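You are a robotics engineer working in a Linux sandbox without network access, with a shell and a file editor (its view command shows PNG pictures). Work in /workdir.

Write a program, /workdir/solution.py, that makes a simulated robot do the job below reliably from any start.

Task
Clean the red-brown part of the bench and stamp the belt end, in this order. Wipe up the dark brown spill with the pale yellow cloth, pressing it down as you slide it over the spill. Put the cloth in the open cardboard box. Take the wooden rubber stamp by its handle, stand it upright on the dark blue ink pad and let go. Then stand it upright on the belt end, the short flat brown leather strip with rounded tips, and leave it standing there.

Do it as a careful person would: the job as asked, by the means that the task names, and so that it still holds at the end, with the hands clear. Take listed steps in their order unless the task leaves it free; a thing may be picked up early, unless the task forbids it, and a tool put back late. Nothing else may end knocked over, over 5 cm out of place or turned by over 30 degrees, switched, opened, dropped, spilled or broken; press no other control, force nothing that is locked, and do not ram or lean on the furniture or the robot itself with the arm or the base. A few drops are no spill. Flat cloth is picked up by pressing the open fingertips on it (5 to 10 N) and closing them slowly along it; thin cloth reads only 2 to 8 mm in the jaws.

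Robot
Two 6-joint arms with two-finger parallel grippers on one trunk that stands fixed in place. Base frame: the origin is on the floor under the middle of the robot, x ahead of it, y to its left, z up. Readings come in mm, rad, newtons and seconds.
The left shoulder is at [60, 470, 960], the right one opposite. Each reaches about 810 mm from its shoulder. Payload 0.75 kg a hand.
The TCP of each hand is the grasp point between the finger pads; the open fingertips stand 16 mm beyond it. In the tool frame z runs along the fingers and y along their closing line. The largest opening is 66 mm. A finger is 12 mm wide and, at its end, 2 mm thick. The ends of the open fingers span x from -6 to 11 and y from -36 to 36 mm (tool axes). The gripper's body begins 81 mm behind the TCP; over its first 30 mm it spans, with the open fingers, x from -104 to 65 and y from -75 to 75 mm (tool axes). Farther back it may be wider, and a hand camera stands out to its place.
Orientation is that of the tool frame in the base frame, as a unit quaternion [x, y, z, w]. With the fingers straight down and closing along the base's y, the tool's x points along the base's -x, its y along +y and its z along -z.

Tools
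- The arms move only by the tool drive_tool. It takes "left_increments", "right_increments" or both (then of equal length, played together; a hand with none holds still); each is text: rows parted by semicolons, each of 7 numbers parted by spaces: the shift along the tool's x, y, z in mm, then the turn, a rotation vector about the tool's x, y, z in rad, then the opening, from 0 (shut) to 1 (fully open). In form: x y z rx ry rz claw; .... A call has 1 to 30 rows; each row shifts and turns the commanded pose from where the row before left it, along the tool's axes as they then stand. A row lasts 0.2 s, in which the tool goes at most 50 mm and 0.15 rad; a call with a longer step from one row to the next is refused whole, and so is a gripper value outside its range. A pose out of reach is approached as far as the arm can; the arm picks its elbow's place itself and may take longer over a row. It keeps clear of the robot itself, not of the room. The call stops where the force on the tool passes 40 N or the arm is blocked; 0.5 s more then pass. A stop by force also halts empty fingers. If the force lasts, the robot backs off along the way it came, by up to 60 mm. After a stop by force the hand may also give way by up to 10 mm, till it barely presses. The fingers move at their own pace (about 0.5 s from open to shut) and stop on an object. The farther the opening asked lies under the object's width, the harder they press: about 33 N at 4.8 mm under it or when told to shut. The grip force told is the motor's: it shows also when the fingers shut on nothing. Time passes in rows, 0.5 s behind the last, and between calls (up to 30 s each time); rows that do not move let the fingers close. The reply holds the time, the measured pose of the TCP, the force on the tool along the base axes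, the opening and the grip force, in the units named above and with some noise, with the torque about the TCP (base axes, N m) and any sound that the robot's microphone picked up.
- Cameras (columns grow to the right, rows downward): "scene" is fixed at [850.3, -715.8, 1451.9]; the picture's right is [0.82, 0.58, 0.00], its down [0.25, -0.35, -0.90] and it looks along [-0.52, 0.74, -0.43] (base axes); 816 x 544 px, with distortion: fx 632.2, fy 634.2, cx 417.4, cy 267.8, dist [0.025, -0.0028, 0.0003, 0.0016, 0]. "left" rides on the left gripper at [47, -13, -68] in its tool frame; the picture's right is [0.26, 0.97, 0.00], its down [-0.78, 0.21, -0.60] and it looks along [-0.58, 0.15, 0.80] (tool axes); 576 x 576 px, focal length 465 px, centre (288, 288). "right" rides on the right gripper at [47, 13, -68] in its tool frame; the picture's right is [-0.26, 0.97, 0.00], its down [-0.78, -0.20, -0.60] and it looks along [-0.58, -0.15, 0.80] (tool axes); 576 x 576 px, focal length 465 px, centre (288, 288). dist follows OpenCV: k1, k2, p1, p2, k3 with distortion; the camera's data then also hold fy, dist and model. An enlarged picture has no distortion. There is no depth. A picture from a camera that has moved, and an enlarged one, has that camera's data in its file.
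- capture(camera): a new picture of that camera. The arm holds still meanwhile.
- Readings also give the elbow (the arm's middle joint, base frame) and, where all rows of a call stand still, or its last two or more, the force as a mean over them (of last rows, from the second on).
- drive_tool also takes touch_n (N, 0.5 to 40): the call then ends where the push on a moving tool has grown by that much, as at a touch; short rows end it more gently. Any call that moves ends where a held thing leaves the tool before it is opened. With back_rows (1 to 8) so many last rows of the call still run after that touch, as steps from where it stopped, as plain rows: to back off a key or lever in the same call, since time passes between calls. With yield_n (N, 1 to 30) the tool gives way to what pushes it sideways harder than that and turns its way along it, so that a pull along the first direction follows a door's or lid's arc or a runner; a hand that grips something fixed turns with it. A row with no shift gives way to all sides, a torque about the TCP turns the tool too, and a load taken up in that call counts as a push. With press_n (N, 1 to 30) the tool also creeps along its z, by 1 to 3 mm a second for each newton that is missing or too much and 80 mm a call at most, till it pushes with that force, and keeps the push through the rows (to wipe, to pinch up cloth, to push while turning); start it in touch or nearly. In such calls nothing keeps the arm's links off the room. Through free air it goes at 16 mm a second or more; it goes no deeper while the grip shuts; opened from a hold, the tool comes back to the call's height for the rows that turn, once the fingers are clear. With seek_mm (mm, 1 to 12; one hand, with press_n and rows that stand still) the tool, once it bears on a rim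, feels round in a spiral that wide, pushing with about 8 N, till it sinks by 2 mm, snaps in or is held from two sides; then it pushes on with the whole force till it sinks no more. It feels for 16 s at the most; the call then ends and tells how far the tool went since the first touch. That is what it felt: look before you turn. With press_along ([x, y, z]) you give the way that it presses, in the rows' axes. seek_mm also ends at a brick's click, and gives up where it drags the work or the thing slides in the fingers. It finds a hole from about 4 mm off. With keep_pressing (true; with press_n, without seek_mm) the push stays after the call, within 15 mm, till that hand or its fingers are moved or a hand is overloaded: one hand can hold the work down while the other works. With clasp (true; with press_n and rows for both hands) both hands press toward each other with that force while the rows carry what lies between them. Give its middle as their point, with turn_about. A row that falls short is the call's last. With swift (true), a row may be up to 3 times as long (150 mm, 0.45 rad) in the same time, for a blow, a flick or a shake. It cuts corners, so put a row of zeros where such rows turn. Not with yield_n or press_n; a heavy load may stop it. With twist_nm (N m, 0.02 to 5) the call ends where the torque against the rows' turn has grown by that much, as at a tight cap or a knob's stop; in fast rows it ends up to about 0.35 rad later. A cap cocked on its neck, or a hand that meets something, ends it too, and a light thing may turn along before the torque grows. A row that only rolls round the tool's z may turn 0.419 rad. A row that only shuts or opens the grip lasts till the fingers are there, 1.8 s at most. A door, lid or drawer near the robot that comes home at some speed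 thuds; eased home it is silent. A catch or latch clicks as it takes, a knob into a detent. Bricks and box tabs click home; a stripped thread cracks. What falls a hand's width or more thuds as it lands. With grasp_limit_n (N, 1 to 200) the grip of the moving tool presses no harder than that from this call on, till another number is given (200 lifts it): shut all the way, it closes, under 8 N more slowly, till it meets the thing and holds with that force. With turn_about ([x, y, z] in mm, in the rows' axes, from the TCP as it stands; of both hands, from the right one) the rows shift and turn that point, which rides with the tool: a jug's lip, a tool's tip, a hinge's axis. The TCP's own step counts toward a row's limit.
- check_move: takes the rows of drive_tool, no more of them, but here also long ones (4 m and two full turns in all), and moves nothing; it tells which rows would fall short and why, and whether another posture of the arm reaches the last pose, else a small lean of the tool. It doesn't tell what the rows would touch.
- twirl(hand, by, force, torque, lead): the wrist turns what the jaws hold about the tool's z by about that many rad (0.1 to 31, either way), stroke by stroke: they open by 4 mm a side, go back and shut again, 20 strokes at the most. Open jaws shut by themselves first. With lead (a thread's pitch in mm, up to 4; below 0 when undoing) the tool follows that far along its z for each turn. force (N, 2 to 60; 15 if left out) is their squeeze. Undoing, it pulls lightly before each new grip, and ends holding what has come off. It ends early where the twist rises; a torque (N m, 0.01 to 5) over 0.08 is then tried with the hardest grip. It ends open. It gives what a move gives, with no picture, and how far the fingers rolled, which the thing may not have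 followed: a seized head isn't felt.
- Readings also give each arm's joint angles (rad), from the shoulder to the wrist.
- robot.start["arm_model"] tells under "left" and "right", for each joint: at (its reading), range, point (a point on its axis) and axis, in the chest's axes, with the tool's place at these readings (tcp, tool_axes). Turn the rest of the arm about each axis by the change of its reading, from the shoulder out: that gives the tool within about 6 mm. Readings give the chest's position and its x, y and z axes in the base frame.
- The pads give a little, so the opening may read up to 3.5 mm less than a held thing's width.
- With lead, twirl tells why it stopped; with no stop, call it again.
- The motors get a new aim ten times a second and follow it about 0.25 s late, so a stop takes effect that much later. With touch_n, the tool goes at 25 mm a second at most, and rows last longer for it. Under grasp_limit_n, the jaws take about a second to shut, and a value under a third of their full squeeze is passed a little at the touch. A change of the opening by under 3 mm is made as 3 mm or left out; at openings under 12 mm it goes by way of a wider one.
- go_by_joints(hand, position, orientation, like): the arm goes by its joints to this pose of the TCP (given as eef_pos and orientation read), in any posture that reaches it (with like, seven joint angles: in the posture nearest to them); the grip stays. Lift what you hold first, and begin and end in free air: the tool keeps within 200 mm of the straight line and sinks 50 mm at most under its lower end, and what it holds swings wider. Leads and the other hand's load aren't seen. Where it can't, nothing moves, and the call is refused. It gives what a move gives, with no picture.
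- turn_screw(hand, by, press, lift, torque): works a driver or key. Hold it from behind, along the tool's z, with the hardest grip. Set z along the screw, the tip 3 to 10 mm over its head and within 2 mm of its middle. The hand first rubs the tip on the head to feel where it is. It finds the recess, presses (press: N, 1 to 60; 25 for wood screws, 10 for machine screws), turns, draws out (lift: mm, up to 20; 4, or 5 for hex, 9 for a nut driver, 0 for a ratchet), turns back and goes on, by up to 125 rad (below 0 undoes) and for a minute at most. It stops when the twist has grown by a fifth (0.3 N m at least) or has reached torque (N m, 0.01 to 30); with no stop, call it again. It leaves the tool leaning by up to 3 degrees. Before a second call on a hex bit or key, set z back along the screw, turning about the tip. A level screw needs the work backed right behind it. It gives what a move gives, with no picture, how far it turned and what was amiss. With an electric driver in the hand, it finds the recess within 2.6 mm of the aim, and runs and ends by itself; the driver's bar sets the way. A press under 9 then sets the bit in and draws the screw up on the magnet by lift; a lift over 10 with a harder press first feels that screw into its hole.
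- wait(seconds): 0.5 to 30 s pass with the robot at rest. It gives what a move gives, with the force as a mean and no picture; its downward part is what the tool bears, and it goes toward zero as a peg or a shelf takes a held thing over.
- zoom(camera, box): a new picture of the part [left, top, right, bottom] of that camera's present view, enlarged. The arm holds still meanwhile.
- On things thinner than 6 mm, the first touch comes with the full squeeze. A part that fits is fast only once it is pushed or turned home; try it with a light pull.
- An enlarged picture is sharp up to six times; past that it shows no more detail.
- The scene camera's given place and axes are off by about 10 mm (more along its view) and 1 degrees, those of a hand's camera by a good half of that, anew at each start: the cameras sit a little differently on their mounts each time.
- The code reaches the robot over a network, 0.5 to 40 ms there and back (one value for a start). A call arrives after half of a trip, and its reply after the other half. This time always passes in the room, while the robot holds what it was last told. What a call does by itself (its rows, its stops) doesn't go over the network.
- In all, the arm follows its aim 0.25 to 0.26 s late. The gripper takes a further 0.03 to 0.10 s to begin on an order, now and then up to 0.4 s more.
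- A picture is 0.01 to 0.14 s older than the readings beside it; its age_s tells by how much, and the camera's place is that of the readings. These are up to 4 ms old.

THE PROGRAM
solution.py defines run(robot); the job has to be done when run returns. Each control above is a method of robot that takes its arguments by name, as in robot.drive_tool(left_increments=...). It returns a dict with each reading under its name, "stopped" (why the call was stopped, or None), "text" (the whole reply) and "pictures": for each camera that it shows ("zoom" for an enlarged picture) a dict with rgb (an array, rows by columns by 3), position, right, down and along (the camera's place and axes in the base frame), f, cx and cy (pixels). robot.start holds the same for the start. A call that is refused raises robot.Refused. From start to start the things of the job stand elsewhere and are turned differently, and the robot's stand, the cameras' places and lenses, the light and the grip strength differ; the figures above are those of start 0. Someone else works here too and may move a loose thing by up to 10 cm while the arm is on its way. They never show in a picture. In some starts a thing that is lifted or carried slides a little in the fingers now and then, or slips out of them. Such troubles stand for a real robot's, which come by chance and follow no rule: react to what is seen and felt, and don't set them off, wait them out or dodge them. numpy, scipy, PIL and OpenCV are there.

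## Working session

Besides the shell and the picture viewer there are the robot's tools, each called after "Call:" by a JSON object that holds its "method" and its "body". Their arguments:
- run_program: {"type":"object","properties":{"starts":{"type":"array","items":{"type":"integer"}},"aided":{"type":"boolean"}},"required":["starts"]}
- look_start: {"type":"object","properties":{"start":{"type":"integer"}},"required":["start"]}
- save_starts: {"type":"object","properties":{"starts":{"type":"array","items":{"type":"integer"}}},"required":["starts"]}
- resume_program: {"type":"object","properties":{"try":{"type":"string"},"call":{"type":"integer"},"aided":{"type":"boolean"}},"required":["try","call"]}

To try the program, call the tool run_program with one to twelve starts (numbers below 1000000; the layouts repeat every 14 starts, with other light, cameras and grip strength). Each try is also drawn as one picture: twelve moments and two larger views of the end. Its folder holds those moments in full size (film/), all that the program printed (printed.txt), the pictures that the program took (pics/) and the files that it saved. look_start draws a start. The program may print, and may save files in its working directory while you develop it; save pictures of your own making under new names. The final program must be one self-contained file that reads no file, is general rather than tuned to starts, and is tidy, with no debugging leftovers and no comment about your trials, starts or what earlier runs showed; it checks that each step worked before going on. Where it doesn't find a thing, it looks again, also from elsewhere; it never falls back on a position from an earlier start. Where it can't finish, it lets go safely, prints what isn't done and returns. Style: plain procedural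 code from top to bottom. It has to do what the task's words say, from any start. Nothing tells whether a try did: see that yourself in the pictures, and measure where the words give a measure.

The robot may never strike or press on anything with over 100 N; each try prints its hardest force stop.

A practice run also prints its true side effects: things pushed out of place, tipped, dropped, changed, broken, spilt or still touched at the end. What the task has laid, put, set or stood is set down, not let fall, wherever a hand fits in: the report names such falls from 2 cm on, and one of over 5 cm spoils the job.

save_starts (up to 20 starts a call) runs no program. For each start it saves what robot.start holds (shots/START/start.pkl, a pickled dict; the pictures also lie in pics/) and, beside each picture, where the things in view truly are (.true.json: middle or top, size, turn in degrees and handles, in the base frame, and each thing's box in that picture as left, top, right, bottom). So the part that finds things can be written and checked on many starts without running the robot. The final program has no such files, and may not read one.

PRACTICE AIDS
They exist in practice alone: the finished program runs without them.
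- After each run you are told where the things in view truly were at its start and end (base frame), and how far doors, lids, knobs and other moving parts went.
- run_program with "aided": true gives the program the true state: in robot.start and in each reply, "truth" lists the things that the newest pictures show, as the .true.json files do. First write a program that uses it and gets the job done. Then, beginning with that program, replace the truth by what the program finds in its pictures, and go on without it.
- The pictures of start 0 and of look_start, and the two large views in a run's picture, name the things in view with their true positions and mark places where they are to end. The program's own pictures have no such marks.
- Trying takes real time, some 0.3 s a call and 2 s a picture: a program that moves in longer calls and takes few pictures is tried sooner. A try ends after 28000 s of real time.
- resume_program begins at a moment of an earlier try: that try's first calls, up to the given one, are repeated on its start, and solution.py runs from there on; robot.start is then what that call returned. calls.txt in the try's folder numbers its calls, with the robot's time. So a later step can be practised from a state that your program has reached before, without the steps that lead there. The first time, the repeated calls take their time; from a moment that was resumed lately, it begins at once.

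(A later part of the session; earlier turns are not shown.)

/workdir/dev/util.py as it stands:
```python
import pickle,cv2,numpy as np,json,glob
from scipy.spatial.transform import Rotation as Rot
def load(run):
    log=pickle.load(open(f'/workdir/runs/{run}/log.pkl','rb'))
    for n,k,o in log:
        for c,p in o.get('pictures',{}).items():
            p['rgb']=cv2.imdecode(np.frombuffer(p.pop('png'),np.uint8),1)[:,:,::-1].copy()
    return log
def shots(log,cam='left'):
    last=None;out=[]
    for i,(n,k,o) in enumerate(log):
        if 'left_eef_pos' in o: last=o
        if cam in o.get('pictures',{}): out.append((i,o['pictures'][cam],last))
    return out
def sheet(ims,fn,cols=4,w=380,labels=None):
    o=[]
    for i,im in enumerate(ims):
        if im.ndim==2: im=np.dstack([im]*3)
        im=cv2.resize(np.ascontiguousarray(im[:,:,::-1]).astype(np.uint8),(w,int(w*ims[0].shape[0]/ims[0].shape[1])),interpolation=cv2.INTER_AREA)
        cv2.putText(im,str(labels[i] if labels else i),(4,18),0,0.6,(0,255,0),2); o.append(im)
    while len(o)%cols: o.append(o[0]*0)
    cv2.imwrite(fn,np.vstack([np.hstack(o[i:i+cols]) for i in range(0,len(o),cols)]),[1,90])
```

```bash
cd /workdir/dev && cat p5_job.py
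```

```text
# ---------------------------------------------------------------- the cloth

PINCH_FORCE, WIPE_FORCE = 7.0, 8.0
CLOSING = [*np.linspace(0.95, 0, 15), 0, 0, 0]
LANE = 16.0                                 # between two strokes of the cloth


def let_go(rig, opening=1.0):
    rig.load = None
    work_claw(rig, np.linspace(rig.reading["left_width"] / OPENING + 0.08, opening, 5).clip(0, 1))


def free_hand(rig):
    """Lifts the empty hand clear of the things and opens it."""
    rise(rig)
    if rig.claw < 1:
        let_go(rig)


def cheapest(options):
    """Of options that are a cost, the gap that is left and a plan, the cheapest plan."""
    _, gap, plan = min(options, key=lambda option: option[0], default=(0, 0, None))
    note("plan", _, gap, *[value for value in (plan if type(plan) is tuple else [plan]) if np.size(value) < 10])
    if gap < LEAST_GAP:
        raise GiveUp("there is no room for the hand, or the place is out of reach")
    return plan


def plan_pinch(rig, cloth, spare):
    """Where the fingertips are to pinch the cloth, and the tool's axes there; from so far up, the hand is clear."""
    aims = [cloth.place + far * heading(bearing(rig, cloth.place) + quarter * np.pi / 2)
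            for far, quarter in product((0, 12, 24, 36), range(4))]
    options = []
    for tip in cloth.places[np.unique(cdist(aims, cloth.places).argmin(axis=1))] + 2 * UP:
        cost, gap, tool = posture(rig, [tip + spare * UP, tip + 30 * UP], OPENING)
        options.append((cost + 0.4 * np.linalg.norm(tip - cloth.place), gap, (tip, tool)))
    return cheapest(options)


def pinch_on_bench(rig, tcp, tool):
    go(rig, tcp + 3 * UP, tool, 6)
    work_claw(rig, [1] * 12, **pressing(rig, PINCH_FORCE))
    work_claw(rig, CLOSING, **pressing(rig, PINCH_FORCE))


def pinch_on_rim(rig, tcp, tool):
    """Shuts the fingers on the folds over the box's rim, and lets go again if the box comes up with them."""
    move(rig, tcp, tool, within=3, step=6)
    rig.scene = scene_picture(rig)
    work_claw(rig, CLOSING)
    go(rig, tcp + 35 * UP, tool, 6)
    rig.things["cloth"].place = rig.things["box"].place
    if box_edges_kept(rig) < 0.2:
        go(rig, tcp + 4 * UP, tool, 4)
        let_go(rig)
        locate(rig, "box")


def is_draped(rig):
    return rig.things["cloth"].place[2] > rig.bench + 30


def pinch_cloth(rig, attempt):
    """Pinches the cloth near its middle, if a last look shows it still there, and lifts it; returns whether it did."""
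    cloth = rig.things["cloth"]
    tip, tool = plan_pinch(rig, cloth, 12 if is_draped(rig) else 0)
    tcp = tip - tool @ FINGERTIP
    travel(rig, tcp, tool)
    go(rig, tcp + 40 * UP, tool, 20)
    move(rig, tcp + 25 * UP, tool, within=5, step=20)
    if is_draped(rig):
        pinch_on_rim(rig, tcp + (3, 0, 6)[attempt % 3] * UP, tool)
    elif share([look(rig)], "pale", cloth.places[::3]) > max(0.8 - 0.15 * attempt, 0.3):
        pinch_on_bench(rig, tcp, tool)
    note("pinched", hand_pose(rig)[0] - tcp)
    rise(rig, CLOTH_CLEAR, 15)
    if jaws_hold(rig, "cloth"):
        rig.load, rig.came_from = "cloth", rig.came_from or (tip, 0.0)
    return rig.load is not None


def pick_cloth(rig):
    for attempt in range(6):
        free_hand(rig)
        locate(rig, "cloth")
        if pinch_cloth(rig, attempt):
            return
    raise GiveUp("the cloth can't be picked up")


def strokes(places, angle, beyond):
    """A path over the places, to and fro at that angle, that goes so far beyond them."""
    along, across = heading(angle), heading(angle + np.pi / 2)
    ahead, aside = places @ along, places @ across
    half = max(np.ptp(aside) / 2 + min(beyond - 8, 0), 4)
    path = []
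    for k, lane in enumerate((aside.min() + aside.max()) / 2 + np.linspace(-half, half, int(2 * half / LANE) + 2)):
        near = ahead[np.abs(aside - lane) <= max(LANE, np.abs(aside - lane).min())]
        ends = (near.min() + near.max()) / 2 + np.array([1, -1]) * max(np.ptp(near) / 2 + beyond, 14) * (-1) ** k
        path += [end * along + lane * across + UP * (places[0, 2] + 3) for end in ends]


def plan_wipe(rig, places, angle):
    """The fingertips' path, as wide as the things round the places allow, and the tool's axes on it."""
    options = []
    for beyond in (16, 4, -8, -20):
        path = strokes(places, angle, beyond)
        rolls = sorted(range(-90, 91, 15), key=abs)
        cost, gap, tool = posture(rig, np.vstack([path, (path[:2].mean(axis=0), path[-2:].mean(axis=0))]), 3.0, rolls)
        options.append((cost - 1.2 * beyond, gap, (path, tool)))
        note("wipe option", beyond, cost, gap)
        if gap > 14:
            break
    return cheapest(options)


def wipe(rig, places, angle):
    """Presses the cloth down and slides it over the places; returns whether it got to the end."""
    path, tool = plan_wipe(rig, places, angle)
    tcps = path - tool @ FINGERTIP
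    travel(rig, tcps[0], tool, CLOTH_CLEAR)
    go(rig, tcps[0] + 25 * UP, tool, 20)
    go(rig, tcps[0] + 5 * UP, tool, 6)
    work_claw(rig, [0] * 10, **pressing(rig, WIPE_FORCE))
    level = UP * (hand_pose(rig)[0][2] - tcps[0][2])
    stopped = follow(rig, [(tcp + level, tool) for tcp in tcps[1:]], 10, **pressing(rig, WIPE_FORCE))
    note("wiped", level[2], hand_pose(rig)[0] - tcps[-1])
    spy(rig, tcps[0])
    rise(rig, CLOTH_CLEAR)
    return not stopped


def left_of_spill(rig):
    """The places at and round the spill that are still tinged by it; all of them if they can't be seen."""
    spill = rig.things["spill"]
    for roll, pixel in product((0, 0.7), BESIDE_CLOTH):
        view = look_at(rig, spill.place, 330, pixel, roll, CLOTH_CLEAR)
        views = without([view], rig, ["box", "stamp"])
        shown = places_of(rig, colour_map(views, "reddish", rig.bench) > 0.5)
        part = np.mean(cdist(spill.places, shown).min(axis=1, initial=np.inf) < GRID)
        places = places_of(rig, patches(colour_map(views, "trace", rig.bench) > 0.5, 3))
        places = places[cdist(places, spill.places).min(axis=1) < 25]
        note("left", part, len(places) * GRID ** 2)
        if part > 0.95:
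            return places
    return spill.places


def wipe_up(rig):
    """Wipes over all of the spill twice, and then over whatever still shows of it."""
    spill = rig.things["spill"]
    places, passes = spill.places, 0
    for attempt in range(10):
        with suppress(Slipped):
            if not rig.load:
                pick_cloth(rig)
            passes += wipe(rig, places, bearing(rig, spill.place) + attempt % 2 * np.pi / 2)
            if passes >= 2:
                places = left_of_spill(rig)
                if len(places) * GRID ** 2 <= 25:
                    return
    raise GiveUp("some of the spill still shows")


def lay_cloth_down(rig, place):
    tip = place + 20 * UP
    tool = cheapest([posture(rig, [tip], 36.0)])
    travel(rig, tip - tool @ FINGERTIP, tool, CLOTH_CLEAR)
    go(rig, tip - tool @ FINGERTIP, tool, 15)
    let_go(rig, 0.55)
    rig.things["cloth"].place = place
    free_hand(rig)


def plan_drop(rig, box):
    """The TCP at both ends of a stroke along the box, as deep in it as the hand allows, and the tool's axes.
    The cloth stands out toward the robot and away from it; the stroke draws these ends off the rims."""
    options, outward, (along, across) = [], heading(bearing(rig, box.place)), box.axes.T[:2]
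    stroke = np.copysign(35 * (across @ outward), along @ outward) * along
    for nearer, height in product((0, 12, 24), (50, 62, 74, 86, 98)):
        middle = box.place + 8 * (across @ outward) * across - nearer * outward + height * UP
        tips = np.array([middle - stroke, middle + stroke])
        cost, gap, tool = posture(rig, tips, 36.0, margin=18.0)
        options.append((cost + 0.5 * nearer + 0.5 * height, gap, (tips, tool)))
    tips, tool = cheapest(options)
    return tips - tool @ FINGERTIP, tool


def lower_into_box(rig):
    """Lets the cloth go in the box, wherever that now stands; if the box is lost, frees the hand to look for it."""
    confirmed = False
    for _ in range(3):
        box = rig.things["box"]
        (start, end), tool = plan_drop(rig, box)
        travel(rig, start, tool, CLOTH_CLEAR)
        if box_edges_kept(rig) > 0.7 or confirmed:
            go(rig, start + 12 * UP, tool, 12)
            move(rig, start, tool, within=7, step=5)
            go(rig, end, tool, 8)
            note("down", hand_pose(rig)[0] - end, end - box.place)
            spy(rig, box.place + 70 * UP, 170)
            let_go(rig, 0.55)
            rig.things["cloth"].place = box.place
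            rise(rig, CLEAR + 30)
            return
        found = recognise(rig, look_at(rig, box.place, 520, (105, 115), height=CLOTH_CLEAR), "box")
        note("box again", found and found.place - box.place, found and found.score)
        if not found:
            break
        rig.things["box"], confirmed = found, np.linalg.norm(found.place - box.place) < 6
    lay_cloth_down(rig, rig.came_from[0])
    locate(rig, "box")


def cloth_in_box(rig):
    """Whether the cloth shows inside the box, and none of it on the rim or round where it left the hand."""
    free_hand(rig)
    for name, distance, roll, least in [("cloth", 330, 0, 0.03), ("box", 420, 0.6, 0.02), ("box", 420, -0.6, 0.01)]:
        view = look_at(rig, rig.things[name].place + 35 * UP, distance, roll=roll)
        box = rig.things["box"] = recognise(rig, view, "box") or rig.things["box"]
        inside = share([view], "yellow", box.place + block((-85, 85), (-55, 55), (66, 66)) @ box.axes.T)
        outside = search(rig, [view], "cloth")
        note("in box", inside, outside and outside.place)
        if outside:
            rig.things["cloth"] = outside
            return False
        if inside > least:
            return True
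    return False


def stow_cloth(rig):
    for attempt in range(7):
        with suppress(Slipped):
            if not rig.load and not is_draped(rig):
                pick_cloth(rig)
            if rig.load or pinch_cloth(rig, attempt):
                lower_into_box(rig)
        if cloth_in_box(rig):
            return
    raise GiveUp("the cloth doesn't lie in the box")


# ---------------------------------------------------------------- the stamp

GRIP = np.array([2.5, 0.0, 0.0])            # where the handle lies between the fingers
GRIP_HEIGHT, KNOB_HEIGHT = 56.0, 64.0       # over the stamp's sole
SKEW = -0.26                                # turned so from the closing line, the stamp lies across the picture
CARRY = 30.0                                # the sole's height over the bench on the way
SET_FORCE = 4.0
SLACK = {"pad": (9.0, 9.0, 0.3), "belt": (12.0, 4.5, 0.15)}   # along, across and in turn


def yaw_of(axes):
    return np.arctan2(axes[1, 0], axes[0, 0])


def roll_of(rig, tcp, tool):
    return wrap(bearing(rig, tcp) + np.pi - yaw_of(tool), 2 * np.pi)


def stands_on(rig, name):
    stamp, target = rig.things["stamp"], rig.things[name]
    off = [*((stamp.place - target.place) @ target.axes)[:2], wrap(yaw_of(stamp.axes) - yaw_of(target.axes), np.pi)]
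    note("off " + name, np.array(off), stamp.score, target.score)
    return np.all(np.abs(off) <= SLACK[name])


def goal_on(rig, name):
    return rig.things[name].place + TOPS[name] * UP, yaw_of(rig.things[name].axes)


def hand_for(rig, held, place, yaw, roll=0.0):
    """The hand's pose in which the stamp that it holds so stands at the place; of the two, the one in reach
    that is nearer to this roll."""
    tools = [turn(UP * (yaw + flip)) @ held[1].T for flip in (0, np.pi)]
    return min([(place - tool @ held[0], tool) for tool in tools], key=lambda pose: (
        stretch(rig, *pose) > FULL_STRETCH, abs(roll_of(rig, *pose) - roll)))


def grip_point(rig, stamp, tool):
    """Where the TCP is when the fingers are round the stamp's handle, and off the bench."""
    tcp = stamp.place + GRIP_HEIGHT * stamp.axes[:, 2] - tool @ GRIP
    return np.r_[tcp[:2], max(tcp[2], rig.bench + 3 - (finger(OPENING, 1) @ tool[2]).min())]


def in_hand(stamp, tcp, tool):
    return tool.T @ (stamp.place - tcp), tool.T @ stamp.axes


def both_ends(rig, stamp, tool, place, yaw):
    """The hand's poses as it takes the stamp so and as it stands it at the place, and its least gap in them."""
    tcp, hand = grip_point(rig, stamp, tool), hand_points(OPENING)
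    poses = [(tcp, tool), hand_for(rig, in_hand(stamp, tcp, tool), place, yaw)]
    return poses, min(min(gap_to(rig, ["box"], at + hand @ axes.T), at[2] + (BODY @ axes[2]).min() - rig.bench)
                      for at, axes in poses)


def plan_grip(rig, stamp, name):
    """The tool's axes for taking the stamp, such that it can be stood on that thing."""
    options = []
    for lean, roll in product(np.radians(np.arange(0, 45, 3)), np.radians(np.arange(-100, 101, 10))):
        tool = tool_axes(rig, stamp.place, lean, roll)
        poses, gap = both_ends(rig, stamp, tool, *goal_on(rig, name))
        if all(in_reach(rig, at + 20 * UP, axes) for at, axes in poses):
            skew = wrap(yaw_of(tool) + np.pi / 2 - yaw_of(stamp.axes) - SKEW, np.pi)
            cost = 6 * lean + 6 * skew ** 2 + 0.3 * (roll ** 2 + roll_of(rig, *poses[1]) ** 2)
            options.append((cost + 0.2 * max(20 - gap, 0), gap, tool))
    return cheapest(options)


def plan_righting(rig, stamp):
    """The tool's axes for taking the fallen stamp, and the yaw at which it can then be stood on the pad.
    The hand leans over the handle's end, and after the quarter turn it leans the other way."""
    options, (place, yaw) = [], goal_on(rig, "pad")
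    toward_sole = np.arctan2(-stamp.axes[1, 2], -stamp.axes[0, 2])
    for lean, roll, across in product(np.radians(np.arange(15, 66, 5)), (0, np.pi), (0, np.pi / 2)):
        tool = turn(UP * toward_sole) @ turn([0, np.pi - lean, 0]) @ turn([0, 0, roll])
        poses, gap = both_ends(rig, stamp, tool, place, yaw + across)
        if all(suits_joints(rig, at + 20 * UP, axes) for at, axes in poses):
            cost = abs(lean - 0.7) + 0.3 * across + 0.05 * max(30 - gap, 0)
            options.append((cost, gap, (tool, yaw + across)))
    return cheapest(options)


def take_stamp(rig, tool):
    """Grips the stamp's handle, looking at it on the way down; returns whether it did."""
    stamp = rig.things["stamp"]
    tcp = grip_point(rig, stamp, tool)
    travel(rig, tcp, tool, stamp.place[2] - rig.bench + 105)
    if not upright(stamp.axes):
        go(rig, tcp + 32 * UP, tool, 15)
    for above, within in [(20, 4), (0, 2)]:
        found = refit(rig, [look(rig)], "stamp", stamp.place, stamp.axes)
        note("stamp at", above, found and found.place - stamp.place, found and found.score, found and found.seen)
        if not found:
            return False
        stamp = rig.things["stamp"] = found
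        move(rig, grip_point(rig, stamp, tool) + above * UP, tool, within, 12)
    work_claw(rig, [0.7, 0.55, 0.45, 0, 0])
    rig.held = in_hand(stamp, *hand_pose(rig))
    note("gripped", rig.held[0])
    if jaws_hold(rig, "stamp"):
        rig.load = "stamp"
    else:
        let_go(rig)
    return rig.load is not None


def see_held(rig):
    """Notes how the stamp lies in the fingers, where it may have slid; returns the view."""
    view = look(rig)
    tcp, tool = hand_pose(rig)
    place, axes = tcp + tool @ rig.held[0], tool @ rig.held[1]
    spread = np.array([1.5, 1.5, 2.5, 0.04, 0.04, 0.06])
    found = fit([view], SHAPES["stamp"], place, axes, spread)
    if found.score < 0.7:
        knob = place + KNOB_HEIGHT * axes[:, 2]
        swung = [turn(tool[:, 1] * angle) @ axes for angle in np.linspace(-1.05, 1.05, 15)]
        guesses = [(knob - (KNOB_HEIGHT + slid) * each[:, 2], each) for each, slid in product(swung, (0, 8))]
        found = best_of([found, *(fit([view], SHAPES["stamp"], *guess, spread) for guess in guesses)])
    note("held", tool.T @ (found.place - tcp) - rig.held[0], np.degrees(turn_between(axes, found.axes)), found.score, found.seen)
    if found.score > 0.4:
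        rig.held = in_hand(found, tcp, tool)
    rig.things["stamp"].place, rig.things["stamp"].axes = tcp + tool @ rig.held[0], tool @ rig.held[1]
    return view


def carry(rig, place, yaw):
    """Carries the stamp low over the bench till it hangs over the place."""
    tcp, tool = hand_pose(rig)
    sole = tcp + tool @ rig.held[0]
    there, axes = hand_for(rig, rig.held, place, yaw)
    height = rig.bench + CARRY
    if gap_to(rig, ["box"], np.linspace(sole, place, 30)) < 45:
        height += SHAPES["box"].size[2] - 10
    start, end = tcp + UP * (height - sole[2]), there + UP * (height - place[2])
    half = (start + end) / 2
    half_roll = (roll_of(rig, end, axes) - roll_of(rig, start, tool)) / 2
    go(rig, start, tool, 8)
    go(rig, half, turn(UP * (bearing(rig, half) - bearing(rig, start) - half_roll)) @ tool, 18)
    go(rig, end, axes, 18)


def hang_over(rig, place, yaw, above):
    tcp, tool = hand_for(rig, rig.held, place, yaw, roll_of(rig, *hand_pose(rig)))
    if above:
        move(rig, tcp + above * UP, tool, within=2, step=8)
    else:
        go(rig, tcp, tool, 3)
    note("hover", hand_pose(rig)[0] - tcp)


def has_stayed(rig, view, name):
    """Whether what shows of that thing round the stamp lies where the thing was last seen."""
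    last = rig.things[name]
    found = fit(without([view], rig, ["stamp"]), SHAPES[name], last.place, last.axes, np.array([2, 2, 2, 0, 0, 0.02]))
    note("target", found.place - last.place, found.score / last.score, found.seen, found.colour)
    return found.score > 0.68 * last.score and np.linalg.norm((found.place - last.place)[:2]) < 5


def set_down(rig, place, yaw, target=None):
    """Stands the stamp at the place, lets go and draws the hand up; returns False, still holding the stamp,
    if the target isn't there any more."""
    carry(rig, place, yaw)
    for above in (16, 10):
        view = see_held(rig)
        if target and not has_stayed(rig, view, target):
            return False
        hang_over(rig, place, yaw, above)
    hang_over(rig, place, yaw, 0)
    work_claw(rig, [0] * 8, **pressing(rig, SET_FORCE))
    tool = hand_pose(rig)[1]
    note("set", hand_pose(rig)[0] + tool @ rig.held[0] - place)
    rig.things["stamp"].place, rig.things["stamp"].axes = standing(place, yaw_of(tool @ rig.held[1]))
    spy(rig, place + 30 * UP, 70)
    let_go(rig)
    rise(rig, place[2] - rig.bench + CLEAR, 12)
    return True


def seen_standing(rig, name):
    """Whether the view from over the stamp shows it standing on that thing."""
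    view = look(rig)
    stamp = refit(rig, [view], "stamp", rig.things["stamp"].place, rig.things["stamp"].axes)
    note("after stamp", stamp and stamp.place - rig.things["stamp"].place, stamp and stamp.score, stamp and stamp.seen)
    if stamp:
        rig.things["stamp"] = stamp
    return stamp and has_stayed(rig, view, name) and stands_on(rig, name)


def right_stamp(rig):
    """Takes the fallen stamp, turns it upright high over the things and stands it on the pad."""
    locate(rig, "pad")
    tool, yaw = plan_righting(rig, rig.things["stamp"])
    rig.came_from = goal_on(rig, "pad")[0], yaw
    if take_stamp(rig, tool):
        tcp, tool = hand_for(rig, rig.held, *rig.came_from)
        travel(rig, tcp, tool_axes(rig, tcp), CLEAR + 35)
        travel(rig, tcp, tool, CLEAR + 35)
        set_down(rig, *rig.came_from)


def stand_stamp_on(rig, name):
    """If the thing seems to be gone from under the stamp, the stamp is put back and the thing is looked for."""
    doubted = np.full(3, np.inf)
    for _ in range(8):
        free_hand(rig)
        stamp = locate(rig, "stamp")
        with suppress(Slipped):
            if not upright(stamp.axes):
                right_stamp(rig)
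                continue
            target = locate(rig, name)
            if stands_on(rig, name):
                return
            rig.came_from = stamp.place, yaw_of(stamp.axes)
            confirmed = np.linalg.norm(target.place - doubted) < 4
            if not take_stamp(rig, plan_grip(rig, stamp, name)):
                continue
            if not set_down(rig, *goal_on(rig, name), target=None if confirmed else name):
                doubted = target.place
                set_down(rig, *rig.came_from)
            elif seen_standing(rig, name):
                return
    raise GiveUp(f"the stamp doesn't stand on the {name}")


# ---------------------------------------------------------------- the job

def withdraw(rig):
    """Puts down what the hand still holds and takes the hand away from the things."""
    with suppress(GiveUp, rig.robot.Refused):
        if rig.load == "cloth":
            lay_cloth_down(rig, rig.came_from[0])
        elif rig.load == "stamp":
            set_down(rig, *rig.came_from)
    with suppress(GiveUp, rig.robot.Refused):
        if rig.load:
            work_claw(rig, [0] * 30, **pressing(rig, SET_FORCE))
            let_go(rig)
        free_hand(rig)
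        travel(rig, *tour_pose(rig, TOUR[0]))


def run(robot):
    rig = make_rig(robot)
    to_do = ["wipe up the spill", "put the cloth in the box", "stand the stamp on the ink pad",
             "stand the stamp on the belt end"]
    try:
        survey(rig, ["stamp", "box", "pad", "belt", "cloth", "spill"])
        note("survey", rig.bench, *[thing.place for thing in rig.things.values()])
        wipe_up(rig)
        to_do.pop(0)
        stow_cloth(rig)
        to_do.pop(0)
        stand_stamp_on(rig, "pad")
        to_do.pop(0)
        stand_stamp_on(rig, "belt")
        print("The job is done.")
    except (GiveUp, robot.Refused) as trouble:
        print(f"Stopped: {trouble}. Not done: {'; '.join(to_do)}.")
    withdraw(rig)
```

```bash
cd /workdir/dev && cat p4_look.py; cat ../runs/036_start748715/notes.txt | cut -c1-200; cat pk2.py; ls ../runs/036_start748715/pics | tail
```

```text
# ---------------------------------------------------------------- keeping clear

CLEAR = 115.0                               # how high over the bench the hand travels
CLOTH_CLEAR = 190.0                         # the same with the cloth hanging from it
LEAST_GAP = 6.0                             # between the hand and a thing that it isn't to touch
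MOST_LEAN = 66                              # in degrees; with more, the wrist comes straight and may flip over


def finger(width, side):
    z = np.linspace(-65, TIP, 10)
    slices = zip(z, np.interp(z, [-40, TIP], [25, 5.5]), np.interp(z, [-65, TIP], [28, 2.5]))
    return np.vstack([block((3 - wide, 3 + wide), (width / 2, width / 2 + thick), (z, z))
                      for z, wide, thick in slices]) * [1, side, 1]


FINGERTIP = np.array([3.0, 0.0, TIP])
BODY = np.vstack([block((-20, 20), (-75, 75), (-90, -65)), block((35, 62), (-26, 0), (-90, -58)),
                  block((-104, 65), (-25, 25), (-116, -81)), block((-45, 45), (-45, 45), (-200, -116))[::3]])


def hand_points(width):
    return np.vstack([finger(width, 1), finger(width, -1), BODY])


def gap_to(rig, names, points):
    """How near the points come to these things; the box is hollow."""
    gap = np.inf
    for name in set(names) & set(rig.things):
        local = (points - rig.things[name].place) @ rig.things[name].axes
        for length, width, height in [(62, 30, 20), (28, 28, 78)] if name == "stamp" else [SHAPES[name].size]:
            out = np.abs(local[:, :2]) - [length / 2, width / 2]
            aside = np.hypot(*np.maximum(out, 0).T) + (np.maximum(-out.max(axis=1), 0) if name == "box" else 0)
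            gap = min(gap, np.hypot(aside, np.maximum(local[:, 2] - height, 0)).min(initial=np.inf))
    return gap


def posture(rig, tips, width, rolls=(0,), margin=22.0):
    """The plainest axes of the tool in which the fingertips reach all the points with the hand clear of
    the things: their cost, the gap that is left, and the axes."""
    hand, best = hand_points(width), (np.inf, -np.inf, None)
    for lean, swing, roll in product(range(0, MOST_LEAN, 3), (0, -15, 15, -30, 30, -45, 45, -60, 60), rolls):
        cost = 0.3 * lean + 0.12 * abs(swing) + 0.08 * abs(roll)
        if cost >= best[0]:
            continue
        tool = turn(UP * np.radians(swing)) @ tool_axes(rig, np.mean(tips, axis=0), *np.radians([lean, roll]))
        tcps = np.array(tips) - tool @ FINGERTIP
        reach = max(stretch(rig, tcp, tool) for tcp in tcps)
        if reach <= FULL_STRETCH:
            points = hand @ tool.T
            low = points[points[:, 2] + tcps[:, 2].min() < rig.bench + CLEAR]
            gap = min(gap_to(rig, ["stamp", "box", "pad"], (tcps[:, None] + low).reshape(-1, 3)),
                      tcps[:, 2].min() + (BODY @ tool[2]).min() - rig.bench)
            cost += 2 * max(margin - gap, 0) + 0.5 * max(reach - EASY_STRETCH, 0)
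            if gap >= LEAST_GAP and cost < best[0]:
                best = (cost, gap, tool)
    return best


def lifted(rig, tcp, tool, height):
    """The pose over this one in which all of the hand is that high over the bench; it leans as the reach asks."""
    tip, hand, outward = tcp + tool @ FINGERTIP, hand_points(OPENING), heading(bearing(rig, tcp))
    most = np.clip(MOST_LEAN - np.degrees(np.arctan2(tool[:, 2] @ outward, -tool[2, 2])), 0, 30)
    for lean, back in [(lean, 0) for lean in np.arange(0, most, 2)] + [(most, back) for back in range(0, 300, 10)]:
        axes = turn(np.cross(outward, UP) * np.radians(lean)) @ tool
        at = tip - axes @ FINGERTIP - back * outward
        at[2] = max(at[2], rig.bench + height - (hand @ axes[2]).min())
        if in_reach(rig, at, axes):
            return at, axes
    raise GiveUp("a place is out of reach")


def rise(rig, height=CLEAR, step=20.0):
    tcp, tool = hand_pose(rig)
    if tcp[2] + (hand_points(OPENING) @ tool[2]).min() < rig.bench + height - 8:
        go(rig, *lifted(rig, tcp, tool, height), step)


def travel(rig, tcp, tool, height=CLEAR):
    """Goes up and across, till the hand is over the pose."""
    rise(rig, height)
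    go(rig, *lifted(rig, tcp, tool, height))


# ---------------------------------------------------------------- looking

# Bearing from the shoulder, distance from it, height over the bench, lean and roll; angles in degrees.
TOUR = np.array([(-28, 290, 295, 0, 0), (-52, 300, 275, 0, -10), (-47, 430, 245, 0, 10), (-45, 520, 225, 25, 0),
                 (-35, 440, 215, 0, 50), (-18, 430, 235, -5, 0), (-30, 400, 205, 0, -35)])
TOUR_SHIFTS = [(0, 0, 0, 0, 0), (12, 20, 0, 10, -15), (-10, -10, -10, 4, 20)]
OPEN_PIXEL = (290, 200)                     # free in the picture when the hand is open
BESIDE_CLOTH = [(70, 180), (85, 90), (505, 215)]   # mostly free when it holds the cloth


def snap(rig):
    take_reading(rig, rig.robot.wait(seconds=0.5))
    return hand_view(rig, rig.robot.capture(camera="left")["pictures"]["left"])


def look(rig):
    return describe(snap(rig), rig.wood)


def tour_pose(rig, stop):
    tcp = rig.shoulder * [1, 1, 0] + stop[1] * heading(np.radians(stop[0])) + UP * (rig.bench + stop[2])
    return tcp, tool_axes(rig, tcp, *np.radians(stop[3:]))


def survey(rig, names):
    """Looks the bench over, and again from other places while one of these things is missing."""
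    earlier = [] if rig.wood is not None else [hand_view(rig, rig.robot.start["pictures"]["left"])]
    missing = list(names)
    for shift in TOUR_SHIFTS:
        views = []
        for stop in TOUR + shift:
            travel(rig, *tour_pose(rig, stop))
            views.append(snap(rig))
        if rig.wood is None:
            earlier += views
            if not calibrate(rig, earlier):
                continue
            views = [describe(view, rig.wood) for view in earlier]
            map_worktop(rig, views)
        else:
            views = [describe(view, rig.wood) for view in views]
        for name in list(missing):
            rig.things.pop(name, None)
            found = search(rig, views, name)
            if found:
                rig.things[name] = found
                missing.remove(name)
        if not missing:
            return
    raise GiveUp(f"not found: {', '.join(missing)}")


def look_at(rig, point, distance, pixel=OPEN_PIXEL, roll=0.0, height=CLEAR):
    """A view that has the point at that pixel, from about that far."""
    picture = rig.robot.start["pictures"]["left"]
    ray = rig.mount[1] @ [pixel[0] - picture["cx"], pixel[1] - picture["cy"], picture["f"]]
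    hand = hand_points(OPENING)
    for lean in np.radians(np.arange(0, 60, 2)):
        tool = tool_axes(rig, point, lean, roll)
        along = tool @ ray / np.linalg.norm(ray)
        tcp = point - tool @ rig.mount[0] - distance * along
        tcp += along / along[2] * max(0, rig.bench + height - tcp[2] - (hand @ tool[2]).min())
        if in_reach(rig, tcp, tool):
            break
    travel(rig, tcp, tool, height)
    return look(rig)


def recognise(rig, view, name):
    """The thing in this view, where it was last seen or elsewhere, or None."""
    last = rig.things[name]
    if name in PATCHES:
        return search(rig, [view], name)
    same = refit(rig, [view], name, last.place, last.axes)
    return same if same and same.score > 0.85 * last.score else best_of([same, search(rig, [view], name)])


def locate(rig, name):
    """Looks at the thing from near by, till it is seen where it was seen before."""
    for attempt in range(5):
        last = rig.things[name]
        distance = {"box": 340, "belt": 290, "cloth": 280}.get(name, 250)
        found = recognise(rig, look_at(rig, last.place, distance, roll=(0, 0.4, -0.4)[attempt % 3]), name)
        note("locate " + name, found and found.place - last.place, found and np.array([getattr(found, k, 0) for k in ("score", "seen", "colour")], float))
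        if not found:
            survey(rig, [name])
            continue
        rig.things[name] = found
        if np.linalg.norm(found.place - last.place) < 12:
            return found
    raise GiveUp(f"the {name} can't be made out")


def scene_picture(rig):
    take_reading(rig, rig.robot.wait(seconds=1.0))
    return rig.robot.capture(camera="scene")["pictures"]["scene"]


def strong_edges(picture):
    """The slope of the brightness, as a complex number: about 1 in size at an edge, and about 0 in mere grain."""
    grey = np.log(cv2.GaussianBlur(np.float32(picture["rgb"][:, :, :3]).sum(axis=2), (0, 0), 1.3) + 60)
    slope = (cv2.Sobel(grey, -1, 1, 0) + 1j * cv2.Sobel(grey, -1, 0, 1)) / 8
    return slope * np.abs(slope) / (np.abs(slope) ** 2 + 0.03 ** 2)


def box_edges_kept(rig):
    """What share of the box's edges the fixed camera still shows where it showed them the last time."""
    box, face = rig.things["box"], SHAPES["box"].face
    earlier, rig.scene = rig.scene, scene_picture(rig)
    view = make_view(earlier, *camera_of(earlier))
    hull = cv2.convexHull(np.int32(project(view, box.place + np.vstack([face, face * [1, 1, 0]]) @ box.axes.T)))
    inside = cv2.fillConvexPoly(np.zeros_like(view.clear), hull, 1) > 0
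    old, new = strong_edges(earlier)[inside], strong_edges(rig.scene)[inside]
    note("box kept", np.vdot(old, new).real / (np.vdot(old, old).real + 1))
    return np.vdot(old, new).real / (np.vdot(old, old).real + 1)
#21 t20 draped 0 | w 66.1 0.0 F [16.3, -6.9, 8.2] 
#21 t20 patch cloth [709.7, 266.45, 885.38] 19676.85 1.0 | w 66.1 0.0 F [16.3, -6.9, 8.2] 
#21 t20 patch spill [536.25, 225.69, 885.38] 1669.35 1.0 | w 66.1 0.0 F [16.3, -6.9, 8.2] 
#21 t20 survey 885.38 [510.81, 346.69, 885.38] [531.08, -16.4, 885.38] [414.73, 286.85, 885.38] [332.22, 117.15, 885.38] [709.7, 266.45, 885.38] [536.25, 225.69, 885.38] | w 66.1 0.0 F [16.3, -6.9, 8.
#24 t36 draped 0 | w 66.1 0.0 F [-21.2, 7.5, -7.4] 
#24 t36 patch cloth [709.57, 265.87, 885.38] 19781.68 1.0 | w 66.1 0.0 F [-21.2, 7.5, -7.4] 
#24 t36 locate cloth [-0.13, -0.57, 0.0] [0.0, 0.0, 0.0] | w 66.1 0.0 F [-21.2, 7.5, -7.4] 
#24 t36 plan 11.62 27.19 [710.0, 266.0, 887.38] lean 36 yaw -17 | w 66.1 0.0 F [-21.2, 7.5, -7.4] 
#32 t53 pinched [4.25, -0.02, 2.49] | w 2.2 31.4 F [-9.2, 3.5, 10.5] 
#33 t57 wipe option 16 10.9 21.05 | w 2.0 30.9 F [6.1, -1.3, -5.6] 
#33 t57 plan -8.3 21.05 lean 12 yaw -58 | w 2.0 30.9 F [6.1, -1.3, -5.6] 
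#40 t78 wiped 3.45 [8.96, -3.54, 1.53] | w 2.0 31.2 F [17.7, -9.2, 15.0] 
#42 t81 wipe option 16 9.36 19.13 | w 2.0 31.0 F [-19.8, 8.3, -10.2] 
#42 t81 plan -9.84 19.13 lean 3 yaw -42 | w 2.0 31.0 F [-19.8, 8.3, -10.2] 
#49 t101 wiped 2.14 [11.53, 10.93, 0.7] | w 2.0 30.5 F [-10.6, 15.3, 13.1] 
#55 t107 left 1.0 0 | w 2.0 31.4 F [3.4, -1.3, 1.6] 
#55 t107 plan 55.17 16.81 [570.45, -43.87, 959.38] lean 51 yaw -45 | w 2.0 31.4 F [3.4, -1.3, 1.6] 
#58 t112 box kept 0.96 | w 2.0 31.0 F [-14.9, 15.7, -4.9] 
#61 t117 down [0.37, 0.07, -0.39] [31.94, -19.98, 86.4] | w 2.0 31.2 F [-20.3, 19.9, -2.9] 
#68 t126 draped 5 | w 65.5 0.1 F [2.3, -1.6, -6.8] 
#68 t126 patch cloth [687.85, -152.16, 885.38] 2859.83 0.98 | w 65.5 0.1 F [2.3, -1.6, -6.8] 
#68 t126 in box 0.13 None | w 65.5 0.1 F [2.3, -1.6, -6.8] 
# pk2.py out run first last: all pictures of a run's pics/ in that range of numbers
import sys,glob,cv2,numpy as np
from util import sheet
P=[p for p in sorted(glob.glob(f'../runs/{sys.argv[2]}/pics/*.png')) if int(sys.argv[3])<=int(p.split('/')[-1][:3])<=int(sys.argv[4])]
sheet([cv2.resize(cv2.imread(p),(576,576))[:,:,::-1] for p in P],sys.argv[1],6 if len(P)>12 else 4,260 if len(P)>12 else 380,[p.split('/')[-1][:3] for p in P])
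069_left.json
069_left.png
073_scene.json
073_scene.png
077_zoom.json
077_zoom.png
085_left.json
085_left.png
086_zoom.json
086_zoom.png
```

```bash
cd /workdir/dev && cat p3_see.py
```

```text
# ---------------------------------------------------------------- finding the things

def plate(length, width, z, rounding=1.0):
    """Points round a level rectangle with rounded corners."""
    angles = np.radians(np.add.outer([0, 90, 180, 270], np.linspace(0, 90, 5)))
    centres = np.array([[1, 1], [-1, 1], [-1, -1], [1, -1]]) * [length / 2 - rounding, width / 2 - rounding]
    points = (centres[:, None] + rounding * np.dstack([np.cos(angles), np.sin(angles)])).reshape(-1, 2)
    return np.c_[points, np.full(len(points), z)]


def block(*limits):
    """Points all through a block with these limits in x, y and z."""
    steps = [np.linspace(low, high, int(np.ceil((high - low) / 10)) + 1) for low, high in limits]
    return np.stack(np.meshgrid(*steps), axis=-1).reshape(-1, 3)


def turned_piece(*profile):
    return np.vstack([plate(2 * radius, 2 * radius, z, radius) for z, radius in profile])


WOOD, WOOD_HUE = np.array([1.0, 0.575, 0.37]), 18.0
FARTHEST = 850.0                            # from the shoulder to a thing
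GRID = 2                                    # the size of a cell of the map
SEARCH = 40                                 # pixels to both sides of an outline in which it is looked for

# Each thing's size, the face by which it is searched for and that face's colour, the convex parts that it is
# fitted by and the colour that ends at their outline, and the least score of a true fit.
SHAPES = {
    "box": SimpleNamespace(
        size=(200, 140, 70), face=plate(198, 138, 70), colour="tan",
        parts=[plate(198, 138, 70)], rim="tan", score=0.52),
    "pad": SimpleNamespace(
        size=(90, 60, 14), face=plate(78.5, 48.5, 13), colour="blue",
        parts=[np.vstack([plate(88.5, 58.5, 2), plate(88.5, 58.5, 9.5), plate(85, 55, 13)])], rim="cool", score=0.55),
    "belt": SimpleNamespace(
        size=(160, 38, 4), face=plate(160, 38, 4, 13.5), colour="smooth",
        parts=[plate(160, 38, 4, 13.5)], rim="smooth", score=0.38),
    "stamp": SimpleNamespace(
        size=(62, 30, 78), face=plate(62, 30, 19), colour="tan",
        parts=[np.vstack([plate(62, 30, 4, 2), plate(62, 30, 19, 2)]), turned_piece((19, 8), (34, 6.5)),
               turned_piece((34, 6.5), (50, 8)), turned_piece((50, 8), (62, 14), (72, 13), (78, 4))],
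        rim="tan", score=0.5),
}
STAMP_SIDE = SimpleNamespace(size=(62, 15, 30), face=plate(62, 15, 30), colour="tan")   # uppermost when it has fallen
TOPS = {"pad": 13.0, "belt": 4.0}           # how high the stamp stands on them

# What has no fixed shape: its colour, the colour of its core, its least width in cells and the core's least area.
PATCHES = {"cloth": ("pale", "yellow", 9, 1700), "spill": ("trace", "spill", 5, 80)}


def ramp(value, low, high):
    return np.clip((value - low) / (high - low), 0, 1).astype(np.float32)


def against_wood(layer, wooden):
    """The layer less what it is on the wood round about."""
    coarse = np.where(wooden, layer, np.median(layer[wooden]) if wooden.any() else 0)[8::16, 8::16]
    return layer - cv2.resize(median_filter(coarse, 13), layer.shape[::-1])


def describe(view, wood):
    """Adds maps of edges and colours to the view, after balancing its colours by that of the wood."""
    rgb = np.minimum(cv2.GaussianBlur(view.rgb * np.float32(WOOD * wood[0] / wood), (0, 0), 1.0), 255)
    red, green, blue = rgb.transpose(2, 0, 1)
    chroma = rgb.max(axis=2) - rgb.min(axis=2)
    hue = np.degrees(np.arctan2(1.732 * (green - blue), 2 * red - green - blue)) - WOOD_HUE
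    wooden = (np.abs(hue) < 5) & (chroma > 45)
    wood_red = np.median(red[wooden]) if wooden.sum() > 2000 else wood[0]
    greenness = np.log((green + 5) / (red + 5) / WOOD[1])
    tinge = [against_wood(np.log((channel + 5) / (red + 5)), wooden) for channel in (green, blue)]
    channels = np.dstack([np.log(rgb + 20), np.clip(hue, -15, 30) * ramp(chroma, 10, 40) / 25])
    slope = (cv2.Sobel(channels, -1, 1, 0) + 1j * cv2.Sobel(channels, -1, 0, 1)) / 8
    view.edges = np.complex64((slope ** 2).sum(axis=2) / ((np.abs(slope) ** 2).sum(axis=2) + 0.03 ** 2))
    grain = np.hypot(*(cv2.GaussianBlur(part, (0, 0), 3) for part in (view.edges.real, view.edges.imag)))
    view.colours = {
        "wood": ramp(np.abs(hue), 8, 5) * ramp(chroma, 15, 30),
        "smooth": ramp(grain, 0.18, 0.07) * ramp(np.abs(hue), 9, 5) * ramp(chroma, 20, 35),
        "tan": ramp(hue, 3, 8) * np.maximum(ramp(hue, 32, 24), ramp(red, 238, 250)) * ramp(chroma, 15, 30),
        "blue": ramp(blue / (red + 5), 1.0, 1.3) * ramp(blue, 20, 35),
        "yellow": ramp(hue, 14, 19) * ramp(hue, 65, 55) * ramp(greenness, 0.32, 0.4) * ramp(red / wood_red, 0.3, 0.5),
        "spill": ramp(greenness, -0.25, -0.42) * ramp(np.abs(hue), 14, 10),
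        "trace": ramp(tinge[0], -0.08, -0.15) * ramp(tinge[1], -0.22, -0.38) * ramp(np.abs(hue), 14, 10),
        "cool": ramp(blue / (red + 5), 0.55, 0.75),
        "reddish": ramp(np.abs(hue), 20, 14) * ramp(chroma, 10, 20)}
    view.colours["pale"] = np.maximum(view.colours["yellow"], view.colours["tan"])   # the cloth, stained or not
    black = (red < 0.42 * wood_red) & (chroma < 0.2 * wood_red) & (view.colours["blue"] < 0.3)
    _, labels = cv2.connectedComponents(cv2.morphologyEx(black.astype(np.uint8), cv2.MORPH_OPEN, disc(21)))
    fingers = np.isin(labels, labels[:, [0, -1]]) & (labels > 0)
    view.clear = 1 - cv2.dilate(fingers.astype(np.float32), disc(9))
    return view


def merged(views, layers, z):
    """The mean of the views' layers on the level plane at z; it is 0 where no view shows the plane."""
    stacks = (np.float32(np.dstack([*maps, view.clear]) * view.clear[..., None]) for view, maps in zip(views, layers))
    total = sum(from_above(view, stack, z, 1.0) for view, stack in zip(views, stacks))
    total = cv2.blur(total, (3, 3))[::GRID, ::GRID]
    return total[..., :-1] / np.maximum(total[..., -1:], 1)


def level_edges(view):
    """The view's edges with their directions as they run on a level plane."""
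    rows, columns = np.indices(view.edges.shape)
    across = np.exp(0.5j * np.angle(view.edges))
    lines = np.dstack([across.real, across.imag, -across.real * columns - across.imag * rows])
    normals = lines @ view.lens @ view.axes.T
    return np.abs(view.edges) * np.exp(2j * np.arctan2(normals[..., 1], normals[..., 0]))


def round_hull(pixels, points, step):
    """Evenly spaced points round the convex hull of the pixels, and the outward directions there."""
    order = cv2.convexHull(pixels.astype(np.float32), returnPoints=False)[:, 0]
    order = np.r_[order, order[0]]
    sides = np.diff(pixels[order], axis=0) @ [1, 1j]
    ends = np.r_[0, np.cumsum(np.linalg.norm(np.diff(points[order], axis=0), axis=1))]
    stops = np.arange(step / 2, ends[-1], step)
    between = np.array([np.interp(stops, ends, coordinate) for coordinate in points[order].T]).T
    return between, (-1j * sides / np.abs(sides))[np.searchsorted(ends, stops) - 1], pixels[order].astype(np.float32)


def balanced(outward):
    """Weights by which the short sides of an outline count as much as the long ones."""
    weights = 1 / (np.outer(outward, outward.conj()).real ** 8).sum(axis=1)
    return weights / weights.sum()


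def likely_poses(rig, views, shape, z):
    """The poses on the bench at which the shape's face best matches the views' edges and colour."""
    layers = ((edges.real, edges.imag, view.colours[shape.colour]) for view in views for edges in [level_edges(view)])
    maps = cv2.GaussianBlur(merged(views, layers, z + shape.face[0, 2]), (0, 0), 0.7)
    half = int(np.hypot(*shape.size[:2]) / 4) + 3
    points, outward, hull = round_hull(shape.face[:, :2] / 2, shape.face[:, :2] / 2, 0.5)
    weights = balanced(outward)
    best, best_yaw = np.full(maps.shape[:2], -9.0), np.zeros(maps.shape[:2])
    for yaw in np.arange(0, np.pi, 2.5 / half):
        rotation, edges = turn(UP * yaw)[:2, :2], weights * (outward * np.exp(1j * yaw)) ** 2
        kernels = np.zeros((3, 2 * half + 1, 2 * half + 1), np.float32)
        for kernel, part in zip(kernels, (edges.real, edges.imag)):
            np.add.at(kernel, tuple(np.round(points @ rotation.T + half).astype(int).T[::-1]), part)
        cv2.fillConvexPoly(kernels[2], np.round(hull @ rotation.T + half).astype(np.int32), 1 / cv2.contourArea(hull))
        *outline, colour = [cv2.filter2D(maps[..., k], -1, kernel, borderType=cv2.BORDER_CONSTANT)
                            for k, kernel in enumerate(kernels)]
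        match = (sum(outline) + 0.3 * colour) * ramp(colour, 0, 0.4)
        best_yaw[match > best], best = yaw, np.maximum(match, best)
    best[rig.inland < -45] = -9.0
    poses = []
    for _ in range(5):
        row, column = np.unravel_index(best.argmax(), best.shape)
        poses.append(standing([*MAP_CORNER + [GRID * column, GRID * row], z], best_yaw[row, column]))
        cv2.circle(best, (int(column), int(row)), 6, -9.0, -1)
    return poses


def sample(layer, pixels):
    """The layer's values at pixels that are given as complex numbers."""
    return cv2.remap(layer, np.float32(pixels.real), np.float32(pixels.imag), cv2.INTER_LINEAR)


def evidence(view, shape, place, axes):
    """The points of the shape's outline that the view shows, their outward directions and weights, and how
    much the picture looks like that outline at each pixel's step along these directions."""
    parts = [place + part @ axes.T for part in shape.parts]
    if ((np.vstack(parts) - view.place) @ view.axes[:, 2]).min() < 20:
        return None
    hulls = [round_hull(project(view, part), part, sum(shape.size[:2]) / 50) for part in parts]
    points, outward = (np.concatenate(column) for column in list(zip(*hulls))[:2])
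    pixels = project(view, points)
    outer = np.array([all(cv2.pointPolygonTest(hull, pixel, True) < 0.5 for _, _, hull in hulls)
                      for pixel in pixels.tolist()])
    points, outward = points[outer], outward[outer]
    lines = (pixels[outer] @ [1, 1j])[:, None] + outward[:, None] * np.arange(-SEARCH - 3, SEARCH + 4)
    edges = sample(view.edges.real, lines) + 1j * sample(view.edges.imag, lines)
    colour, clear = sample(view.colours[shape.rim], lines), sample(view.clear, lines)[:, 3:-3]
    match = clear * (0.7 * (edges / outward[:, None] ** 2).real[:, 3:-3] + 0.3 * (colour[:, :-6] - colour[:, 6:]))
    shown = clear[:, SEARCH] > 0.9
    return (points[shown], outward[shown], balanced(outward)[shown], match[shown]) if shown.sum() > 5 else None


def share(views, colour, points, if_hidden=0.0):
    """How much of that colour the views show at the points."""
    seen = [(sample(view.colours[colour], pixels), sample(view.clear, pixels))
            for view in views for pixels in [(project(view, points) @ [1, 1j])[:, None]]]
    count = sum(clear.sum() for _, clear in seen)
    return sum((value * clear).sum() for value, clear in seen) / count if count > 6 else if_hidden


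def fit(views, shape, place, axes, spread):
    """Shifts and turns the shape, by about the spread, till its outline lies best on the views."""
    chance = np.random.default_rng(0)
    for scale in (1, 0.6, 0.35, 0.2, 0.1, 0.05):
        changes = chance.normal(size=(600, 6)) * spread * scale
        changes[0] = 0
        scores, seen = np.zeros(len(changes)), [0.0]
        middle = place + axes[:, 2] * shape.size[2] / 2
        for view, found in [(view, evidence(view, shape, place, axes)) for view in views]:
            if found:
                points, outward, weights, match = found
                moves = [*np.eye(3), *(np.cross(axis, points - middle) for axis in np.eye(3))]
                slopes = [(project(view, points + 0.01 * move) - project(view, points)) @ [1, 1j] for move in moves]
                shifts = changes @ (slopes / outward).real / 0.01
                match = gaussian_filter1d(match, 0.3 + min(0.25 * shifts.std(), 8), axis=1)
                steps = np.clip(np.round(shifts).astype(int) + SEARCH, 0, 2 * SEARCH)
                scores += match[np.arange(len(points)), steps] @ weights
                seen.append(weights.sum())
        change = changes[np.argsort(-scores, kind="stable")[:6]].mean(axis=0) if sum(seen) else np.zeros(6)
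        place, axes = middle + change[:3] + turn(change[3:]) @ (place - middle), turn(change[3:]) @ axes
    x, y, z = shape.face.max(axis=0) * [0.8, 0.5, 1]
    inside = block((-x, x), (-y, y), (z, z))
    colour = share(views, shape.colour, place + inside @ axes.T, if_hidden=0.7)
    score = scores.max() / max(sum(seen), 0.2)
    return SimpleNamespace(place=place, axes=axes, score=score, seen=max(seen), colour=colour)


def map_worktop(rig, views):
    """Notes for each place on the map how far inside the red-brown part of the bench it lies."""
    wood = np.uint8(colour_map(views, "wood", rig.bench) > 0.45)
    hull = cv2.convexHull(cv2.findNonZero(cv2.morphologyEx(wood, cv2.MORPH_OPEN, disc(15))))
    top = cv2.fillConvexPoly(np.zeros(wood.shape, np.uint8), hull, 1)
    rig.inland = GRID * (cv2.distanceTransform(top, cv2.DIST_L2, 3) - cv2.distanceTransform(1 - top, cv2.DIST_L2, 3))


def colour_map(views, colour, z):
    return merged(views, [[view.colours[colour]] for view in views], z)[..., 0]


def patches(mask, narrowest):
    """The mask's patches, numbered from 1, without what is narrower than so many cells."""
    mask = cv2.morphologyEx(np.uint8(mask), cv2.MORPH_CLOSE, disc(3))
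    return cv2.connectedComponents(cv2.morphologyEx(mask, cv2.MORPH_OPEN, disc(narrowest)))[1]


def places_of(rig, mask):
    cells = np.argwhere(mask)[:, ::-1]
    return np.c_[MAP_CORNER + GRID * cells, np.full(len(cells), rig.bench)]


def standing(place, yaw):
    return np.array(place, float), turn(UP * yaw)


def upright(axes):
    return axes[2, 2] > 0.7


def without(views, rig, names):
    """The views with those things' pictures marked as hidden."""
    views = [SimpleNamespace(**{**vars(view), "clear": view.clear.copy()}) for view in views]
    for name in set(names) & set(rig.things):
        thing, shape = rig.things[name], SHAPES[name]
        for part in shape.parts if name == "stamp" else [np.vstack([shape.face, shape.face * [1, 1, 0]])]:
            points = thing.place + part @ thing.axes.T
            for view in views:
                if ((points - view.place) @ view.axes[:, 2]).min() > 20:
                    hull = cv2.convexHull(np.int32(project(view, points)))
                    cv2.polylines(cv2.fillConvexPoly(view.clear, hull, 0), [hull], True, 0, 5)
    return views


def find_patch(rig, views, name):
    """The cloth or the spill, in reach and with wood round it: its middle and the places that it covers, or None."""
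    colour, core, narrowest, least_area = PATCHES[name]
    views = without(views, rig, ["box", "stamp"])
    labels = patches((colour_map(views, colour, rig.bench) > 0.5) & (rig.inland > 4), narrowest)
    areas = np.bincount(labels.ravel(), (colour_map(views, core, rig.bench) * (labels > 0)).ravel()) * GRID ** 2
    for label in np.argsort(-areas)[:np.sum(areas > least_area)]:
        patch = np.uint8(labels == label)
        places, ring = places_of(rig, patch), places_of(rig, cv2.dilate(patch, disc(15)) > cv2.dilate(patch, disc(5)))
        note("patch " + name, places.mean(axis=0), areas[label], share(views, "wood", ring))
        if np.linalg.norm(places.mean(axis=0) - rig.shoulder) < FARTHEST and share(views, "wood", ring) > 0.4:
            return SimpleNamespace(place=places.mean(axis=0), places=places)
    return None


def find_draped_cloth(rig, views):
    """The cloth, if it hangs over the box's rim: the places there that it covers, and their middle; or None."""
    if "box" not in rig.things:
        return None
    box, face = rig.things["box"], SHAPES["box"].face
    rim = box.place + round_hull(face[:, :2], face, 4)[0] @ box.axes.T
    yellow = cv2.erode(colour_map(views, "yellow", rim[0, 2]), disc(5))
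    places = rim[sample(yellow, (rim[:, :2] - MAP_CORNER) @ [[1], [1j]] / GRID)[:, 0] > 0.03]
    note("draped", len(places))
    return SimpleNamespace(place=places.mean(axis=0), places=places) if len(places) > 5 else None


def support(rig, place):
    """The height of what a thing at this place would stand on."""
    tops = [top for name, top in TOPS.items() if name in rig.things and np.all(
        np.abs((place - rig.things[name].place) @ rig.things[name].axes)[:2] < np.array(SHAPES[name].size[:2]) / 2)]
    return rig.bench + max(tops, default=0.0)


def refit(rig, views, name, place, axes, least_colour=0.4):
    """The thing as the views show it near that pose, or None."""
    shape = SHAPES[name]
    spread, least_score = np.array([2.5, 2.5, 0, 0, 0, 4 / shape.size[0]]), shape.score
    if name != "stamp":
        views = without(views, rig, ["stamp"])
    elif upright(axes):
        place = np.r_[place[:2], support(rig, place)]
    else:
        spread, least_score = np.array([3, 3, 1.5, 0.08, 0.08, 0.1]), 0.57
    found = fit(views, shape, place, axes, spread)
    return found if found.score > least_score and found.seen > 0.55 and found.colour > least_colour else None


def best_of(candidates):
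    return max(filter(None, candidates), key=lambda thing: thing.score * np.sqrt(thing.seen), default=None)


def fallen_poses(rig, views):
    """The likely poses of the stamp, if it lies on its side."""
    poses = likely_poses(rig, without(views, rig, ["box"]), STAMP_SIDE, rig.bench)
    poses = [(place, axes @ turn(UP * flip) @ turn([-np.pi / 2, 0, 0])) for place, axes in poses for flip in (0, np.pi)]
    return [(place + 15 * UP - 11.5 * axes[:, 2], axes) for place, axes in poses]


def search(rig, views, name):
    """The thing, wherever on the bench the views show it, or None."""
    if name == "cloth":
        return find_draped_cloth(rig, views) or find_patch(rig, views, name)
    if name == "spill":
        return find_patch(rig, views, name)
    levels = [0.0, TOPS["pad"]] if name == "stamp" and "pad" in rig.things else [0.0]
    poses = [pose for level in levels for pose in likely_poses(rig, views, SHAPES[name], rig.bench + level)]
    found = best_of(refit(rig, views, name, *pose, least_colour=0.6) for pose in poses)
    if name == "stamp" and not found:
        return best_of(refit(rig, views, name, *pose) for pose in fallen_poses(rig, views))
    return found
```

```bash
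cd /workdir/dev && ls ../runs/036_start748715/pics; python pk2.py a.jpg 036_start748715 50 90
```

```text
000_left.json
000_left.png
000_right.json
000_right.png
000_scene.json
000_scene.png
003_left.json
003_left.png
007_left.json
007_left.png
010_left.json
010_left.png
014_left.json
014_left.png
017_left.json
017_left.png
021_left.json
021_left.png
024_left.json
024_left.png
028_left.json
028_left.png
034_left.json
034_left.png
051_zoom.json
051_zoom.png
063_zoom.json
063_zoom.png
069_left.json
069_left.png
073_scene.json
073_scene.png
077_zoom.json
077_zoom.png
085_left.json
085_left.png
086_zoom.json
086_zoom.png
```

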